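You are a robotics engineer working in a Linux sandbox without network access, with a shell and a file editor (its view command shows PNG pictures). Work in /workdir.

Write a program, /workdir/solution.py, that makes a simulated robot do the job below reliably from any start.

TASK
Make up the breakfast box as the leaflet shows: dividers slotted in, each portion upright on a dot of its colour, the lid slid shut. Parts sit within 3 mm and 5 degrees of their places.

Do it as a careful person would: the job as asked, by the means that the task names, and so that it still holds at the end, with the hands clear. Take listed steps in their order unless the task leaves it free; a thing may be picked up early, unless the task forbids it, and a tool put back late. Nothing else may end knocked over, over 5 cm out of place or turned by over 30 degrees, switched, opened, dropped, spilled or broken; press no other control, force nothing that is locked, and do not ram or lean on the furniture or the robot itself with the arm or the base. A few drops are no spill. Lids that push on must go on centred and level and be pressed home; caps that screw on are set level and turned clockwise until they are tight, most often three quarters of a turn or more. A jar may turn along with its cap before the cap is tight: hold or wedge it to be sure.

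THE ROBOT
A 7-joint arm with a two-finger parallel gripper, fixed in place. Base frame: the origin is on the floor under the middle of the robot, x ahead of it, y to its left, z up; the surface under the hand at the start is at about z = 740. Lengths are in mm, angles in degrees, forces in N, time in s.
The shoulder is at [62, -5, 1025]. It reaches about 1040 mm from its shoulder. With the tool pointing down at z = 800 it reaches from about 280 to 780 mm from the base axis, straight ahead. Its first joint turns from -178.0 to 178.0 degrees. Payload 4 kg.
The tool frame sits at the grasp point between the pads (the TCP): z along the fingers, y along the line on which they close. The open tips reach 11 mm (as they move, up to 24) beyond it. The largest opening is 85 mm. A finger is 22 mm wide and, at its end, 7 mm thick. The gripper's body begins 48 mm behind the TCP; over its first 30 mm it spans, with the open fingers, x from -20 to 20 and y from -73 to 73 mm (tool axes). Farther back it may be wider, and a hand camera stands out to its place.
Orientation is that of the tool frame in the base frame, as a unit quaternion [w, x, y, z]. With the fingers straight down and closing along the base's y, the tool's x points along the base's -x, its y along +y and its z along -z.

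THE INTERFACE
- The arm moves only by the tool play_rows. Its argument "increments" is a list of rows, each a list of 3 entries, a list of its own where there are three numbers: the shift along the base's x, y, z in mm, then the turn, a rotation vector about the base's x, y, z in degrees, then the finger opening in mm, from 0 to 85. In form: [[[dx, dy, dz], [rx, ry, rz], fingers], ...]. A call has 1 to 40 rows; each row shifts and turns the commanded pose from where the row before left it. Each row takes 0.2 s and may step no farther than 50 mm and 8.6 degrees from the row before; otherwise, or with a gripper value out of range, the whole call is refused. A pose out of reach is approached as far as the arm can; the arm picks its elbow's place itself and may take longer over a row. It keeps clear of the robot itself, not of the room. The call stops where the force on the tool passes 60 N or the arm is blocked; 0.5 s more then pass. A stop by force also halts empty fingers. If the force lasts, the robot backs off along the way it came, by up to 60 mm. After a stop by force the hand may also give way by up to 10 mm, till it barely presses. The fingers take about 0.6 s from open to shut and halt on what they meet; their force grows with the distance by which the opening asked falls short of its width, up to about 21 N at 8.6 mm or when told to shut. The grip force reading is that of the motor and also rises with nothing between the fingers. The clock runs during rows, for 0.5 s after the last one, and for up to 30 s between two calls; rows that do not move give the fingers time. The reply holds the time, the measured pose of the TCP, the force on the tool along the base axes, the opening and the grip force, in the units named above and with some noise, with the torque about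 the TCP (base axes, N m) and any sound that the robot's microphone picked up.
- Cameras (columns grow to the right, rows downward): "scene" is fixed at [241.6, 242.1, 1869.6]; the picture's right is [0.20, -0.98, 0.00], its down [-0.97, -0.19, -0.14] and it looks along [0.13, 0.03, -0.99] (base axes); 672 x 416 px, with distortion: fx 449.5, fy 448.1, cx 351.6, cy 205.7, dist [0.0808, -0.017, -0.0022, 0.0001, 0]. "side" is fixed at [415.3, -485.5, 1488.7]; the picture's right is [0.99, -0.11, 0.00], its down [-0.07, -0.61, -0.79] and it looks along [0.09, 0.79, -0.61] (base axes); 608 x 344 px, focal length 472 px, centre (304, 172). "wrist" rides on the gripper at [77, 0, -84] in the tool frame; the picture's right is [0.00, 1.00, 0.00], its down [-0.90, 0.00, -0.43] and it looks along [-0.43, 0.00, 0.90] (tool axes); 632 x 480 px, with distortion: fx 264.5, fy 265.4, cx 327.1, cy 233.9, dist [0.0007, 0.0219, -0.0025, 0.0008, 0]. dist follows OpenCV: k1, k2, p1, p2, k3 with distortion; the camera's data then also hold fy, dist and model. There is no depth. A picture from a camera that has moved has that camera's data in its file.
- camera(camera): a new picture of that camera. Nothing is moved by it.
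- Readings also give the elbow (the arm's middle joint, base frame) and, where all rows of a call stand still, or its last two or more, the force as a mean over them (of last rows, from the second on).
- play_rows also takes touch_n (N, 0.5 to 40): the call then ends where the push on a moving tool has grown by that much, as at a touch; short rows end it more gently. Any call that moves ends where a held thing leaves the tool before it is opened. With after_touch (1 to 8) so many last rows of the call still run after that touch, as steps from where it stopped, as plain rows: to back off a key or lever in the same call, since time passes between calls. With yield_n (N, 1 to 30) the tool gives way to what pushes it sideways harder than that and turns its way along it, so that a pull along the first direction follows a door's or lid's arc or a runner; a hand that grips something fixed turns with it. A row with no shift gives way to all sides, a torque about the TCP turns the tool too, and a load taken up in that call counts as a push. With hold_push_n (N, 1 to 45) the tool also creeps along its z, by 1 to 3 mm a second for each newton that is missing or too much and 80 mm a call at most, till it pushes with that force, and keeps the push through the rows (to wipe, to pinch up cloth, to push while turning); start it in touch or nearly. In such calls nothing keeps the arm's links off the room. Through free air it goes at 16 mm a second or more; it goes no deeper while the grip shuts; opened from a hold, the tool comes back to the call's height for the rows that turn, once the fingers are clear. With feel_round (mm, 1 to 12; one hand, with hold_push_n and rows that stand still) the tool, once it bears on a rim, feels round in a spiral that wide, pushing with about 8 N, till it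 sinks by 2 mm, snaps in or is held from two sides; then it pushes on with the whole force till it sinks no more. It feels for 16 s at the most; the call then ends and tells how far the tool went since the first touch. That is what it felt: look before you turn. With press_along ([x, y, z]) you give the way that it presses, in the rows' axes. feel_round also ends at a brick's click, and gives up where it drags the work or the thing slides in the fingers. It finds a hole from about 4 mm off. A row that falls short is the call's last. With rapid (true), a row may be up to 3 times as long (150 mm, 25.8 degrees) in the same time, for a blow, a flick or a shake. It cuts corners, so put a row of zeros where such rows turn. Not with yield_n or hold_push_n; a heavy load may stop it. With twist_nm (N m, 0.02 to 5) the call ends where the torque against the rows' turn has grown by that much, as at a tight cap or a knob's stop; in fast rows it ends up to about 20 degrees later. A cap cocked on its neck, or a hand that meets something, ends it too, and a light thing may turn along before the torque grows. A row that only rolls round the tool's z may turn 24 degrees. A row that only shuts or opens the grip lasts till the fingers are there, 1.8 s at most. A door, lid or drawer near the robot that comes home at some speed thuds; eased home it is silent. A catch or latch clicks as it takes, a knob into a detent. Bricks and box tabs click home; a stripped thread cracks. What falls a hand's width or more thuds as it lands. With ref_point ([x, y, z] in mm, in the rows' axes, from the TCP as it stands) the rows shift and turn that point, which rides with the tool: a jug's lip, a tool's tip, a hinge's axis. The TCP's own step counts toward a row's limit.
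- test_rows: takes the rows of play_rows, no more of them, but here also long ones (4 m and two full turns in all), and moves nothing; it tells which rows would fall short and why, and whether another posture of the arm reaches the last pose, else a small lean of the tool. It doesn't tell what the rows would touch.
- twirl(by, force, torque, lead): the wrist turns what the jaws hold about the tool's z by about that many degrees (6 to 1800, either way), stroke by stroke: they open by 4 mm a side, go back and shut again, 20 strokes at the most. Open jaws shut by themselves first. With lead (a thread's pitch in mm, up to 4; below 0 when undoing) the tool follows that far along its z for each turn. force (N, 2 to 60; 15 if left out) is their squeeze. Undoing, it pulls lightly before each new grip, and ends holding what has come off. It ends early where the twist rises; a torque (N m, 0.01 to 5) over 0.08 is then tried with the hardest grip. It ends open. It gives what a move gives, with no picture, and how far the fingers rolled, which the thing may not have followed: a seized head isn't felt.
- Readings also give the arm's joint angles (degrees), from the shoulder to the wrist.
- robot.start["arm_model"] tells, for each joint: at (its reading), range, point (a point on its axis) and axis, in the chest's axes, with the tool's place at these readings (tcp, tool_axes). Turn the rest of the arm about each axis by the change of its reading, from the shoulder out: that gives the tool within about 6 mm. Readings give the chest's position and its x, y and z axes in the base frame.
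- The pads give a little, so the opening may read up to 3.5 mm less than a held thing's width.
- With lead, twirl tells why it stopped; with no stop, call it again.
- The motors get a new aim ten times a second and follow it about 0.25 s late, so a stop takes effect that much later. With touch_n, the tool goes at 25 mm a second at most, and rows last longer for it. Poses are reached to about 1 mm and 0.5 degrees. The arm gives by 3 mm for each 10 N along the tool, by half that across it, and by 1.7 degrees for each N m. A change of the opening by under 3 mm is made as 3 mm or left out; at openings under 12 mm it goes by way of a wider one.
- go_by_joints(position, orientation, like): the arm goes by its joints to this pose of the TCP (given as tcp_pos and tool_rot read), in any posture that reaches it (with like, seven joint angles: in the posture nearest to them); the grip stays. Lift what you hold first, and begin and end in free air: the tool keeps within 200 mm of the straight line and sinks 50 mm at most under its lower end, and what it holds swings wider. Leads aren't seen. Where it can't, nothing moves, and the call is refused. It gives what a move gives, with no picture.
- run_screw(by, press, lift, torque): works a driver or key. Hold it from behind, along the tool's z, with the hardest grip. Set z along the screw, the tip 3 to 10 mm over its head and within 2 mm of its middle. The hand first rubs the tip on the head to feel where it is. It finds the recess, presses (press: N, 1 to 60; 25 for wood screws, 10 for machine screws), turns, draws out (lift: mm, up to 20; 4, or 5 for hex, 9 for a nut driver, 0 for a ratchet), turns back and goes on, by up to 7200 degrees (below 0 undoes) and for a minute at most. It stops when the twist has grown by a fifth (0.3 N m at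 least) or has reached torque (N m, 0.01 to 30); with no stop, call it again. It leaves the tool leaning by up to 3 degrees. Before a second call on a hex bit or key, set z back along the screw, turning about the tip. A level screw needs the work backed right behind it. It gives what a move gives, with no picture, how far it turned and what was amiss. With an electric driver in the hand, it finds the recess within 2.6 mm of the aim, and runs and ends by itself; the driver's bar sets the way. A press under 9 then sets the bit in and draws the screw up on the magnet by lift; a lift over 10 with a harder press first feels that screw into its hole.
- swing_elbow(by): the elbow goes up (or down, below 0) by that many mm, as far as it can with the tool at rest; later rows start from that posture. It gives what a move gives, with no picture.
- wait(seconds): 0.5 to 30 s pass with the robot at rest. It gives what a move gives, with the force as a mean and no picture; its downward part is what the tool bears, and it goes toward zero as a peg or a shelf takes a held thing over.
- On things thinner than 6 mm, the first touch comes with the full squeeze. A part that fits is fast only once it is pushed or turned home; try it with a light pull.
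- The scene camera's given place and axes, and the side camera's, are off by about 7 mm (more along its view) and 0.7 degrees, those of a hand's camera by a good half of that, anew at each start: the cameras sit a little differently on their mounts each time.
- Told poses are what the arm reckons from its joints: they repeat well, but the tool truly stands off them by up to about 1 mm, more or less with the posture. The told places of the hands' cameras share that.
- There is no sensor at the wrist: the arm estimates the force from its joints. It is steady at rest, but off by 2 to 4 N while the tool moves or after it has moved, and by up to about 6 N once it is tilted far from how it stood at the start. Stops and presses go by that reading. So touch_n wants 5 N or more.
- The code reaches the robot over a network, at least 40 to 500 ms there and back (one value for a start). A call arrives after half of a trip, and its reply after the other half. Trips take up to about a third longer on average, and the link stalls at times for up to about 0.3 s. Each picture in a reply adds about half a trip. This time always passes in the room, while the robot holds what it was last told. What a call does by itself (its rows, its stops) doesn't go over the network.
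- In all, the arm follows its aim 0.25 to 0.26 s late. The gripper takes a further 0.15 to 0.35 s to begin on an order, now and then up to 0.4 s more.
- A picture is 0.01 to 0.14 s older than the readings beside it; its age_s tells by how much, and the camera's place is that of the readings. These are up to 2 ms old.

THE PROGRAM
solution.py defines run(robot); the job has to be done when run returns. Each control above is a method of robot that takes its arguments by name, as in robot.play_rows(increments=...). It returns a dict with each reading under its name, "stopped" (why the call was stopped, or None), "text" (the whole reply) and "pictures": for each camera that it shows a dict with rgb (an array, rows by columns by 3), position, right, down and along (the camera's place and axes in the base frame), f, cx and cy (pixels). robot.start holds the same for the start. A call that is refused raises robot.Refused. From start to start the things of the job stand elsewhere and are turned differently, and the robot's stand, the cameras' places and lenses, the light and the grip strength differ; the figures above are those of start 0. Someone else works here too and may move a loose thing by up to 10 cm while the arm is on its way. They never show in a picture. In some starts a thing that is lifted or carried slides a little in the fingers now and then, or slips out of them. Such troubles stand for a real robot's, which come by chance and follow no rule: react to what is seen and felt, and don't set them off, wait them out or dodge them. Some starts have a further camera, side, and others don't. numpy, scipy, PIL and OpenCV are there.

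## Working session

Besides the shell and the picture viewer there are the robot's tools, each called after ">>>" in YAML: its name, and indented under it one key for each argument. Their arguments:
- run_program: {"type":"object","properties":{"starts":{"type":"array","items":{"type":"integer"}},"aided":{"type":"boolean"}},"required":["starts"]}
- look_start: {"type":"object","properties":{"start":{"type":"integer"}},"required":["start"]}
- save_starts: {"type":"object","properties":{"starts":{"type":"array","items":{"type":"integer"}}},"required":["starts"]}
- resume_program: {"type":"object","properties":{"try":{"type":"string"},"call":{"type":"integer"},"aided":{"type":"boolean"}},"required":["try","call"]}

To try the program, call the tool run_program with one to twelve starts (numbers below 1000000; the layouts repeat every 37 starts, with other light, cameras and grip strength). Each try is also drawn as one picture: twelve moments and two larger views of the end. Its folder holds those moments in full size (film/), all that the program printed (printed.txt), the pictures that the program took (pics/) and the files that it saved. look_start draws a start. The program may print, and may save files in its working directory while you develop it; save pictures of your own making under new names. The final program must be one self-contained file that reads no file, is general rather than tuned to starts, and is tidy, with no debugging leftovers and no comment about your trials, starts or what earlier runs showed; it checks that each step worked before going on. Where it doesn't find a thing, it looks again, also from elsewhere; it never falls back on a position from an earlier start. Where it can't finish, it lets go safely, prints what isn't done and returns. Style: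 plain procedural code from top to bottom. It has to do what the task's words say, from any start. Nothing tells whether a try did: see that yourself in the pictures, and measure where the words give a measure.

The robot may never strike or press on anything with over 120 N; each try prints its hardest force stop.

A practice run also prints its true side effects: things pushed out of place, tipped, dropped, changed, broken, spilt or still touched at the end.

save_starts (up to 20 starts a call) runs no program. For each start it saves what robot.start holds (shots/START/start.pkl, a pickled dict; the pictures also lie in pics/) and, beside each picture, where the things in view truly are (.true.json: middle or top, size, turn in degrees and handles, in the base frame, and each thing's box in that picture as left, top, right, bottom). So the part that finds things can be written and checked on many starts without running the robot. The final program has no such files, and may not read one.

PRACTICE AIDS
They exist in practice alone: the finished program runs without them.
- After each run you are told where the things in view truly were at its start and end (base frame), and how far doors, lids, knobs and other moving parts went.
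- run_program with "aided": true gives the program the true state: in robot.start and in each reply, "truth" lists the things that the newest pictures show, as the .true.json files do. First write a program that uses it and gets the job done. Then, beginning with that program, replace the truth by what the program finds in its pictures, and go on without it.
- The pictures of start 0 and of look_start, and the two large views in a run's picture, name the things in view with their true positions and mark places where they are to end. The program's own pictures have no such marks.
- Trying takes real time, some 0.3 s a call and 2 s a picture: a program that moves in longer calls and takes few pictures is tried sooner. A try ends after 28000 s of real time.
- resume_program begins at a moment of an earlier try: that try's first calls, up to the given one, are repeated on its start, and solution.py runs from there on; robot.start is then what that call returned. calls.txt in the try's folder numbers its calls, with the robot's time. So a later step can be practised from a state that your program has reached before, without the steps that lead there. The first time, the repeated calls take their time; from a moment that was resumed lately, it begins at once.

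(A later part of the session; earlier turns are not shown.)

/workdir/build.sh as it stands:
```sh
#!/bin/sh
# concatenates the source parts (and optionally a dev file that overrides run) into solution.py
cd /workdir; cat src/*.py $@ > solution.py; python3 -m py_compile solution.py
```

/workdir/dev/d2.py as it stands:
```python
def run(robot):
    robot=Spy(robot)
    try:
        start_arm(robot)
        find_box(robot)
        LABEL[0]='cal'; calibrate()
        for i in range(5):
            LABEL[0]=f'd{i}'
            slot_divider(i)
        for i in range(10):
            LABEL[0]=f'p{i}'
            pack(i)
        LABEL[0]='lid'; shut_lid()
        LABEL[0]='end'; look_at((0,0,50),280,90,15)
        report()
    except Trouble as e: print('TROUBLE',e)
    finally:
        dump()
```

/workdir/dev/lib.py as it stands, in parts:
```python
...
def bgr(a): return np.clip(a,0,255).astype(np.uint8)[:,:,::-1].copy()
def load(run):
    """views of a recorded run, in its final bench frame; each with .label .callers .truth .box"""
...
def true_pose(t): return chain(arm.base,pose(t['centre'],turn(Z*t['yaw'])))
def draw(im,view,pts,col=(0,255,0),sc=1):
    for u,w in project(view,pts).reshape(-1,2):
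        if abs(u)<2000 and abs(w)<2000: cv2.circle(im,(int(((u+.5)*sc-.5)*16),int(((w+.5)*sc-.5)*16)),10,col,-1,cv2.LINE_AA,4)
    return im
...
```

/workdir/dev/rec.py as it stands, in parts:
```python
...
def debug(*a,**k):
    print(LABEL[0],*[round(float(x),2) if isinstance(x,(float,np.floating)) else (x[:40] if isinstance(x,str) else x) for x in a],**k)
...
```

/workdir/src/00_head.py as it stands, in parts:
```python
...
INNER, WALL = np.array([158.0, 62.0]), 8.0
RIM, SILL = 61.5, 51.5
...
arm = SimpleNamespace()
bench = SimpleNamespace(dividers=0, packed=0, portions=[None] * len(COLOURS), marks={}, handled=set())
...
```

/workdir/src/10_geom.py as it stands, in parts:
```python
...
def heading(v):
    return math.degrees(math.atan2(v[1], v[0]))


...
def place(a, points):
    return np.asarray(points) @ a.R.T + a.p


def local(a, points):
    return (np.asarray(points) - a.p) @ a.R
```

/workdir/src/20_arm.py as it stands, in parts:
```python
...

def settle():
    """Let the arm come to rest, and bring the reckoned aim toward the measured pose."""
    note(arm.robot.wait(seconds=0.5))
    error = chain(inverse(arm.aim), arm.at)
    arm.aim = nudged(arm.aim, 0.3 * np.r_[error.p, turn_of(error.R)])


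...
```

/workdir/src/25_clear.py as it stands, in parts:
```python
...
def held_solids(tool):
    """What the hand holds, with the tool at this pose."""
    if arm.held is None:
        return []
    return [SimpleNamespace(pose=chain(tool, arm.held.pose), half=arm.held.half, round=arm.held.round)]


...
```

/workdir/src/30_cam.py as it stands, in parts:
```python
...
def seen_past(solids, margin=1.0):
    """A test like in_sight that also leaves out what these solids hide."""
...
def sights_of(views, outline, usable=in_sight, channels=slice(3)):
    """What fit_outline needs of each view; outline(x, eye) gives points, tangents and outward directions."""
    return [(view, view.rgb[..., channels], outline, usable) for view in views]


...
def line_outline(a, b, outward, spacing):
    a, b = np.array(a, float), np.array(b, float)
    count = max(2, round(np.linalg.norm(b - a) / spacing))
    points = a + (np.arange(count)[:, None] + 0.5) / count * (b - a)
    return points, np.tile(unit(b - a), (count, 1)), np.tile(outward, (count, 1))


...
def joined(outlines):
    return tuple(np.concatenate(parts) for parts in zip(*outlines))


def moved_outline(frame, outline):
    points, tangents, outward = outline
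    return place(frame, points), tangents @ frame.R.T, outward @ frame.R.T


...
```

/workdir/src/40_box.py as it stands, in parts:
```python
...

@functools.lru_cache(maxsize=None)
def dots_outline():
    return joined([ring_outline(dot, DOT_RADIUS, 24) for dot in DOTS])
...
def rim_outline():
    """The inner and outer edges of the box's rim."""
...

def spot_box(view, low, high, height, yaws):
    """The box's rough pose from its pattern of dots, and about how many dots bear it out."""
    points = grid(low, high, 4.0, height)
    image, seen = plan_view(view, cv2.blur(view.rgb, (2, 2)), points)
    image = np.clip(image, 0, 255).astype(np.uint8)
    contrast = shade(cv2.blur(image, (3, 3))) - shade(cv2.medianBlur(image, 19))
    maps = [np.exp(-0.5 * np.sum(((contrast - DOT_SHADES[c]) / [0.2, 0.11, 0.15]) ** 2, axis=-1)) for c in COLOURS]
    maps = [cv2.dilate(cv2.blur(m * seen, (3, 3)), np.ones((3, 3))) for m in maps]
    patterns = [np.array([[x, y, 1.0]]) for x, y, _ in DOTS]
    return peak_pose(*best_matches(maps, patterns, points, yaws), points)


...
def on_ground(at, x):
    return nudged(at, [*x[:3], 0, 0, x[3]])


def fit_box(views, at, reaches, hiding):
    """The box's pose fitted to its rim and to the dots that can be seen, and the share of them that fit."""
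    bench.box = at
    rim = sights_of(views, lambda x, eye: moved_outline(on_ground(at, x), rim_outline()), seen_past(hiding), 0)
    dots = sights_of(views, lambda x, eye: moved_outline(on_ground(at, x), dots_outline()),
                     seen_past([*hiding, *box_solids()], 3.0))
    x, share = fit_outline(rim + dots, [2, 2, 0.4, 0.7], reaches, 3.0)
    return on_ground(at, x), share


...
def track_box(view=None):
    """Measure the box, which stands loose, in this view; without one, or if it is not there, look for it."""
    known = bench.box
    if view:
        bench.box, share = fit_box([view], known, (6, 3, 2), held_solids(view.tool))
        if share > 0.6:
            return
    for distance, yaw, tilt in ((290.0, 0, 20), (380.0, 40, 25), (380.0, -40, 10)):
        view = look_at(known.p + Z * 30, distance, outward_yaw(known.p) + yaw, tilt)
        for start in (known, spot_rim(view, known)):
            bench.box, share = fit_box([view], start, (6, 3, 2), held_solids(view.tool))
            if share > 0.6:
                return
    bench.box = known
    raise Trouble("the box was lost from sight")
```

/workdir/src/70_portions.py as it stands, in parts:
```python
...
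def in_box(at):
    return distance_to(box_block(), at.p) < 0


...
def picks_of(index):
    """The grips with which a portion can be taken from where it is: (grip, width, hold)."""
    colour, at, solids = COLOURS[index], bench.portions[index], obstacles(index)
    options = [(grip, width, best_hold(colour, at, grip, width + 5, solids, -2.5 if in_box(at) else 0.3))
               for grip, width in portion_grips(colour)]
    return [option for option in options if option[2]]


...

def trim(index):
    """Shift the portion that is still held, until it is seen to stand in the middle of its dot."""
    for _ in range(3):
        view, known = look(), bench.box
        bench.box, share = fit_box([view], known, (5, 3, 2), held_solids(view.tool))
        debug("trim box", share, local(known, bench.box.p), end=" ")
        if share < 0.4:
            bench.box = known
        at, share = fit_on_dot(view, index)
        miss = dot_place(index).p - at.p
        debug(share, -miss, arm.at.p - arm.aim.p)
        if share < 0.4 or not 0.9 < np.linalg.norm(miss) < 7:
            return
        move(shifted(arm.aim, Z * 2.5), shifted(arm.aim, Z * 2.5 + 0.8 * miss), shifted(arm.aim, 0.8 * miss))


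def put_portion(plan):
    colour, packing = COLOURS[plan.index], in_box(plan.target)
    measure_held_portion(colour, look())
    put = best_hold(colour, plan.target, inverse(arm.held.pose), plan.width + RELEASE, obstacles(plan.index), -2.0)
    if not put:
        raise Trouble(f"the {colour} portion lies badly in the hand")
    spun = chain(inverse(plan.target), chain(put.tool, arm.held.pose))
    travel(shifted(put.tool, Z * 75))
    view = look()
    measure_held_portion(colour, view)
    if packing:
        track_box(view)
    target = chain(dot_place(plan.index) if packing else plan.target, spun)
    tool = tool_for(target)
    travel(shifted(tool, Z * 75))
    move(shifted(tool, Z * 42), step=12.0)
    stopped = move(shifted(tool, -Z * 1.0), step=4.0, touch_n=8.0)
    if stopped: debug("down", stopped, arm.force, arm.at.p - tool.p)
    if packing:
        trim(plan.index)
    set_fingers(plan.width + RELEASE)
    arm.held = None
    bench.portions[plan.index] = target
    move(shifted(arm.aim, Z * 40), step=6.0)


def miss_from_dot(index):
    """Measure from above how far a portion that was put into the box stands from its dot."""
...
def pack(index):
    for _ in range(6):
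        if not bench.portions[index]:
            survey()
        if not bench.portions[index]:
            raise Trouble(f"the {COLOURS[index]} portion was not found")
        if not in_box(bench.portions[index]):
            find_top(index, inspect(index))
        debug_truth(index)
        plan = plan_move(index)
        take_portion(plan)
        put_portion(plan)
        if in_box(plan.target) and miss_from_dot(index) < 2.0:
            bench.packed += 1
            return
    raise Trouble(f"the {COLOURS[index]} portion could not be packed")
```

```bash
cd /workdir/dev; cat > t25.py <<'E'
from lib import *
V=load('017_start15'); bench.packed=0
P=[v for v in V if v.label=='p0']
ims=[]
for v,b in ((P[8],P[9].box),(P[12],P[13].box)):
    im=cv2.resize(bgr(v.rgb),None,fx=2,fy=2,interpolation=cv2.INTER_CUBIC)
    draw(im,v,place(b,rim_outline()[0]),(255,0,255),sc=2)
    ims.append(im[250:800,:])
cv2.imwrite('/workdir/v/a.png',np.vstack(ims))
E
python3 t25.py
```

```text
(no output)
```

View /workdir/v/a.png

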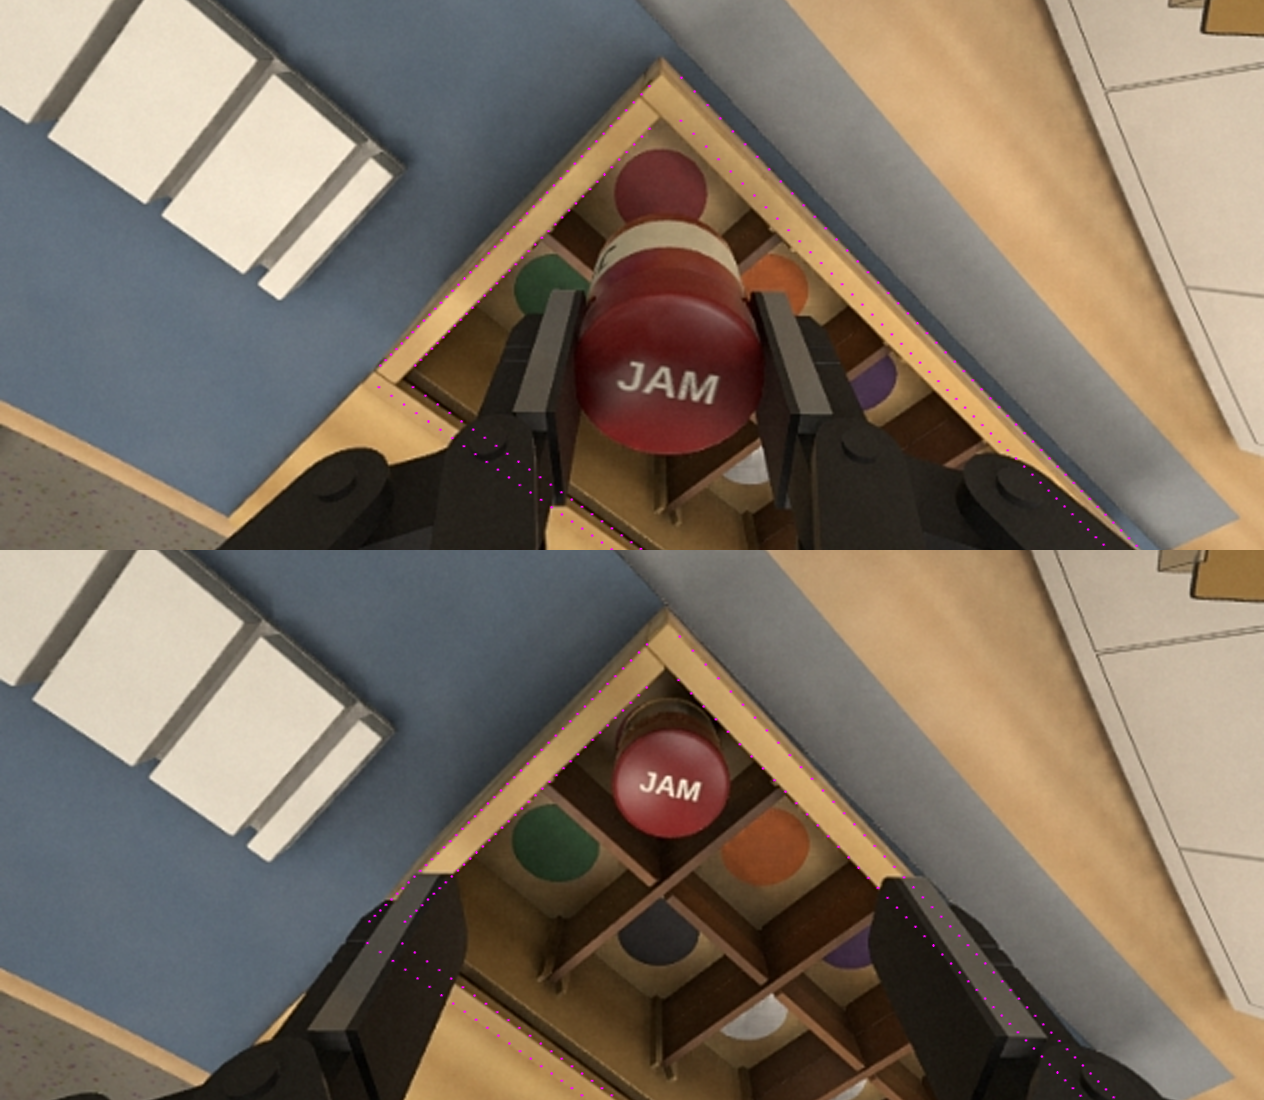

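```bash
cd /workdir; python3 - <<'E'
p='src/40_box.py'; s=open(p).read()
old=s[s.index("@functools.lru_cache(maxsize=None)\ndef rim_outline"):s.index("def spot_box(")]
new='''def rim_outline(eye):
    """The edges of the box's rim; an outer edge counts only where the wall's outer face is out of view."""
    edges = []
    for side, (more, out) in itertools.product((1, -1), ((0.0, -1), (WALL, 1))):
        (x, y), end = INNER + more, SILL if side > 0 else RIM
        along, across = side * out * ((out < 0) | (side * eye[:2] < (x, y)))
        edges.append(line_outline((2 - x, side * y, RIM), (x - 8, side * y, RIM), Y * across, 4.0))
        edges.append(line_outline((side * x, 6 - y, end), (side * x, y - 6, end), X * along, 3.0))
    return joined(edges)


'''
s=s.replace(old,new)
s=s.replace('''    rim = sights_of(views, lambda x, eye: moved_outline(on_ground(at, x), rim_outline()), seen_past(hiding), 0)
    dots = sights_of(views,''','''    edges = rim_outline(local(at, view.camera.p))
    rim = sights_of([view], lambda x, eye: moved_outline(on_ground(at, x), edges), seen_past(hiding), 0)
    dots = sights_of([view],''')
s=s.replace("def fit_box(views, at, reaches, hiding):","def fit_box(view, at):").replace("    bench.box = at\n    edges","    bench.box, hiding = at, held_solids(view.tool)\n    edges")
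s=s.replace("[2, 2, 0.4, 0.7], reaches, 3.0)","[2, 2, 0.4, 0.7], (12, 7, 3, 2), 3.0)")
s=s.replace("fit_box([view], known, (6, 3, 2), held_solids(view.tool))","fit_box(view, known)").replace("fit_box([view], start, (6, 3, 2), held_solids(view.tool))","fit_box(view, start)")
open(p,'w').write(s)
p='src/70_portions.py'; s=open(p).read()
s=s.replace("fit_box([view], known, (5, 3, 2), held_solids(view.tool))","fit_box(view, known)")
open(p,'w').write(s)
E
cd dev; cat > t27.py <<'E'
from lib import *
rng=np.random.default_rng(0)
for r in sys.argv[1:]:
  V=load(r)
  for k,v in enumerate(V):
    if not v.on_hand or not (v.held and v.tool.p[0]<170 and abs(v.tool.p[1])<70 or 'miss_from_dot' in v.callers): continue
    arm.held=v.held; bench.packed=v.packed; bench.dividers=v.dividers
    R=[]
    for i in range(6):
        b,sh=fit_box(v,on_ground(v.box,rng.uniform(-1,1,4)*[3,3,.5,.8]))
        c=place(b,local(v.box,v.tool.p*[1,1,0]))-v.tool.p*[1,1,0]+v.box.p
        R.append([*c,heading(b.R[:,0]),sh])
    R=np.array(R); D=[true_pose(t).p for t in v.truth if 'divider' in t['name'] and abs(true_pose(t).p[1])<9]
    print(k,v.label,v.callers[1][:6],np.round(v.tool.p).astype(int),'med',np.median(R,0),'rng',np.ptp(R,axis=0),np.round(np.mean(D,0)[:2],1) if len(D)==5 else '')
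E
python3 t27.py 017_start15 015_start15
```

```text
12 d0 slot_d [-17  -4 121] med [ 0.11 -0.6   0.86 -0.11  0.88] rng [0.02 0.04 0.11 0.03 0.01] 
16 d1 slot_d [-88 -16 122] med [ 0.75 -0.53  0.71 -0.02  0.97] rng [0.01 0.02 0.13 0.01 0.  ] 
20 d2 slot_d [-24 -16 122] med [ 0.83 -0.19  0.39  0.06  0.98] rng [0.02 0.   0.05 0.01 0.  ] 
24 d3 slot_d [ 40 -16 121] med [0.83 0.61 0.52 0.02 0.97] rng [0.02 0.   0.05 0.01 0.  ] 
28 d4 slot_d [ 89 -15 122] med [ 0.48  0.81 -0.12  0.03  0.97] rng [0.02 0.02 0.17 0.01 0.  ] [-0.1  0.3]
37 p0 put_po [-128   32  124] med [-0.24 -1.34  0.37 -0.05  0.85] rng [0.1  0.09 0.71 0.15 0.11] [-0.3  0.4]
38 p0 trim [-128   33   49] med [-0.27 -1.53 -0.25  0.19  0.7 ] rng [0.22 8.1  0.84 0.8  0.26] [-0.3  0.4]
39 p0 trim [-127   33   49] med [-0.19 -1.77 -0.32  0.14  0.7 ] rng [0.23 8.01 0.76 0.78 0.29] [-0.3  0.4]
40 p0 trim [-128   34   49] med [-0.58  5.79 -0.03 -0.18  0.56] rng [0.23 7.07 0.89 0.58 0.25] [-0.6  0.7]
41 p0 miss_f [-128   37  122] med [-0.18  4.39  0.29 -1.07  0.82] rng [0.13 0.07 0.48 0.14 0.06] [-1.   3.7]
12 d0 slot_d [-16  -5 121] med [-0.1  -0.41  0.88 -0.07  0.87] rng [0.02 0.02 0.06 0.02 0.01] 
16 d1 slot_d [-89 -16 121] med [-0.18 -0.63  0.58 -0.01  0.96] rng [0.03 0.02 0.16 0.01 0.01] 
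20 d2 slot_d [-25 -15 122] med [-0.4   0.22  0.28 -0.04  0.97] rng [0.02 0.   0.05 0.   0.01] 
24 d3 slot_d [ 38 -15 121] med [-0.31  0.95  0.13 -0.18  0.97] rng [0.02 0.   0.1  0.02 0.01] 
28 d4 slot_d [ 88 -15 121] med [-0.71  1.24 -0.57 -0.16  0.96] rng [0.05 0.03 0.33 0.01 0.01] [-0.7  1.5]
37 p0 put_po [-127   31  124] med [-1.22 -0.02  0.3  -0.33  0.86] rng [0.05 0.08 0.43 0.3  0.04] [-1.   1.5]
74 p1 put_po [-65  32 125] med [-0.73  0.06  0.64 -0.25  0.85] rng [0.02 0.04 0.13 0.02 0.01] [-1.   1.5]
79 p2 put_po [ -1  31 125] med [-0.97  0.52  0.8  -0.24  0.78] rng [0.03 0.06 0.18 0.02 0.02] [-1.   1.5]
84 p3 put_po [ 63  32 125] med [-1.17  1.55  0.44 -0.17  0.87] rng [0.05 0.14 0.44 0.08 0.01] [-1.   1.5]
89 p4 put_po [123  32 124] med [-1.    2.99  0.48 -0.33  0.88] rng [0.09 0.02 0.03 0.07 0.01] [-1.   1.5]
94 p5 put_po [-130  -27  124] med [-0.24  0.73  0.61  0.2   0.89] rng [0.21 0.15 0.57 0.35 0.05] [-1.   1.5]
99 p6 put_po [-62 -28 126] med [-0.45  1.37  0.6  -0.04  0.94] rng [0.09 0.02 0.15 0.01 0.01] [-1.   1.5]
104 p7 put_po [ -1 -29 124] med [-0.    1.95  0.69 -0.05  0.9 ] rng [0.1  0.01 0.26 0.08 0.03] [-1.   1.5]
109 p8 put_po [ 62 -27 123] med [ 0.7   1.88  0.82 -0.16  0.83] rng [0.48 0.02 0.23 0.09 0.06] [-1.   1.5]
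130 p9 put_po [129 -28 124] med [-0.25  2.6   0.4  -0.18  0.87] rng [0.11 0.09 0.87 0.29 0.1 ] [-1.   1.5]
```

```bash
cd /workdir; python3 - <<'E'
p='src/70_portions.py'; s=open(p).read()
a=s.index("def trim("); b=s.index("def put_portion(")
s=s[:a]+s[b:]
s=s.replace('''    if packing:
        trim(plan.index)
''','''    settle()
    debug("set", arm.at.p - tool.p, arm.force, end=" ")
''')
s=s.replace("miss_from_dot(index) < 2.0","miss_from_dot(index) < 3.5").replace("-2.5 if in_box(at)","-1.0 if in_box(at)")
open(p,'w').write(s)
E
./build.sh dev/rec.py dev/d2.py
```

```text
(no output)
```

>>> run_program:
  starts: [15]
  aided: true

```text
start 15: the program ran to its end; ended at 1098 s after 682 calls; force stops 0; side effects: none; picture: runs/018_start15/film.png
truly, at the start (base frame, mm): long divider middle [406.0, 420.0, 770.0], turned -45.0 degrees; short divider middle [175.0, 688.0, 770.0], turned 45.0 degrees; short divider middle [204.0, 658.0, 770.0], turned 45.0 degrees; short divider middle [234.0, 629.0, 770.0], turned 45.0 degrees; short divider middle [264.0, 599.0, 770.0], turned 45.0 degrees; strawberry jam jar middle [726.0, 195.0, 772.0], turned -27.0 degrees; marmalade jar middle [712.0, 21.0, 759.0], turned -129.0 degrees; plum jam jar middle [662.0, 126.0, 772.0], turned 50.0 degrees; nut spread jar middle [537.0, 124.0, 772.0], turned -109.0 degrees; biscuit roll middle [682.0, 349.0, 772.0], turned 8.0 degrees; green tea tin middle [575.0, 57.0, 771.0], turned -145.0 degrees; ground coffee tin middle [742.0, 81.0, 762.0], turned -69.0 degrees; creamer tub middle [734.0, 305.0, 769.0], turned -126.0 degrees; creamer tub middle [764.0, 151.0, 769.0], turned -52.0 degrees; sugar drum middle [860.0, 176.0, 758.0], turned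 50.0 degrees; sliding lid middle [339.0, 353.0, 760.0], turned -45.0 degrees
truly, at the end (base frame, mm): long divider middle [315.0, 741.0, 772.0], turned -65.0 degrees; short divider middle [275.0, 829.0, 772.0], turned 25.0 degrees; short divider middle [354.0, 655.0, 772.0], turned 24.0 degrees; short divider middle [328.0, 713.0, 772.0], turned 25.0 degrees; short divider middle [301.0, 771.0, 772.0], turned 24.0 degrees; strawberry jam jar middle [290.0, 871.0, 778.0], turned 73.0 degrees; marmalade jar middle [317.0, 813.0, 778.0], turned 95.0 degrees; plum jam jar middle [345.0, 754.0, 778.0], turned 164.0 degrees; nut spread jar middle [372.0, 696.0, 778.0], turned 6.0 degrees; biscuit roll middle [397.0, 638.0, 778.0], turned -88.0 degrees; green tea tin middle [230.0, 845.0, 777.0], turned 59.0 degrees; ground coffee tin middle [258.0, 786.0, 777.0], turned -58.0 degrees; creamer tub middle [312.0, 670.0, 775.0], turned 48.0 degrees; creamer tub middle [286.0, 728.0, 775.0], turned -132.0 degrees; sugar drum middle [340.0, 611.0, 775.0], turned -174.0 degrees; sliding lid middle [478.0, 488.0, 793.0], turned -44.0 degrees
8 -0. ]
p3 elbow 22.18 [56.4  0.9  5.3]
p3 elbow 13.62 [-42.8  32.7   4.4]
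p3 elbow 15.49 [-38.8  -0.4   5.4]
p3 set [ 0.3  0.4 -0.1] [-0.1  0.4  0.7] p3 check 0.67 0.64 [ 0.8  0.5 -0. ]
p4 elbow 12.14 [-45.    3.2   3.3]
p4 set [-0.1 -1.5 -0.6] [-0.2 -0.5  2.4] p4 check 0.71 0.9 [-0.9 -2.3  0. ]
p5 elbow 34.96 [51.6 -9.4  3.9]
p5 elbow 15.86 [-39.6  38.7   4.9]
p5 elbow 51.64 [-47.5 -15.2   6.6]
p5 set [-1.  -0.6  0.7] [ 0.9  1.2 -0.6] p5 check 0.8 0.72 [-1.3 -1.2 -0. ]
p6 elbow 16.7 [ 60.  -23.1   6.6]
p6 held 36.7 0.6 [ 1.4  0.5  0.2 -0. ]
p6 held 36.7 0.55 [0.1 0.1 0.2 0. ]
p6 set [-0.2 -0.4 -0. ] [-0.1  0.6  1.2] p6 check 0.64 0.12 [-0.2  0.5 -0. ]
p7 elbow 19.11 [-34.3  17.5   6. ]
p7 held 36.7 0.67 [-1.9  0.1  0.1  0.1]
p7 set [-0.2 -0.8 -0.3] [ 0.  -1.   3.6] p7 check 0.79 0.74 [-0.8  0.6  0. ]
p8 lettering [] [0.068, 0.066]
p8 held 36.7 0.69 [-1.3  0.4  0.2  0. ]
p8 set [-0.4  0.1  0.4] [0.2 1.2 0.5] p8 check 0.69 0.7 [ 0.1 -0.2  0. ]
p9 elbow 17.42 [31.6 -2.7  3.4]
p9 lettering [0.007] []
p9 at [492.8  54.3   3.5] err [ 0.4 -1.  -0.3] tilt 90.0 90
p9 elbow 12.07 [-43.5  32.8   5. ]
p9 elbow 13.15 [30.4 -8.3  3.1]
p9 set [-0.6 -0.5 -0.5] [ 0.3 -0.4  1.9] p9 elbow 95.57 [-24.2  40.4   3.9]
p9 lettering [0.007] [0.049]
p9 at [ 303.6 -114.2   12.5] err [ 0.2 -0.5 -0.3] tilt 90.0 90
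p9 elbow 27.5 [ 34.  -33.1   4.4]
p9 hover 0.68 0.58 [-1.5 -1.6 -0.1] room 6.3 tilt 35.0
p9 elbow 76.24 [57.2 -3.   8. ]
p9 held 36.4 0.37 [ 1.1 -0.1  0.2 -0. ]
p9 set [0.9 0.2 2.7] [0.1 0.1 3.3] p9 elbow 13.67 [-43.5  25.8   4.8]
p9 lettering [0.007] [0.049, 0.067, 0.068]
p9 elbow 16.38 [-28.4  13.6   4.3]
p9 set [ 0.5  0.6 -0.7] [-0.1  0.4  2.5] p9 check 0.69 0.79 [ 1.1  0.1 -0. ]
lid lid 1.39 0.9 [   2.9 -192.6   -3.9] 0.07
lid hover 0.87 [-0.7 -1.   0.3] [ 0. -5.  0.]
lid gripped 16.0
lid held 0.74 [-0.4 -0.3  0. ] [-1.4  0.4 -6.6]
lid held 0.72 [-0.1 -0.1 -0.4] [-1.5 -2.4  0.1]
lid start [-1.1 -0.4 -1.2]
lid slide 320 None [ 4.7  1.3 -0.5] [ 2.4 -0.4  0.7]
lid slide 308 None [ 6.4  1.3 -0.1] [ 3.8 -0.5  1.2]
lid slide 280 None [ 5.5 -1.2 -1.2] [ 1.2 -0.6 -0.1]
lid slide 200 None [ 3.7 -1.4 -1.5] [-0.8  0.6 -1.1]
lid slide 100 None [ 6.4 -1.3 -1.3] [ 0.9 -0.3 -0.7]
lid slide 20 None [ 3.7 -0.8 -1.5] [-0.4 -0.1 -0.7]
lid slide 1.0 None [ 5.7 -1.3 -1.9] [ 0.6 -0.4 -0.4]
box [-293.4   60.9    0. ] -19.9 stra 0.2,-0.9; marm 0.2,-0.3; plum 1.5,0.7; nut  1.5,1.3; bisc 0.6,-0.0; gree -1.0,-2.2; grou 0.3,-1.2; crea 0.3,-0.1; crea 0.7,0.3; suga 1.6,0.9; lid [298.7  43.6  38.8]
```

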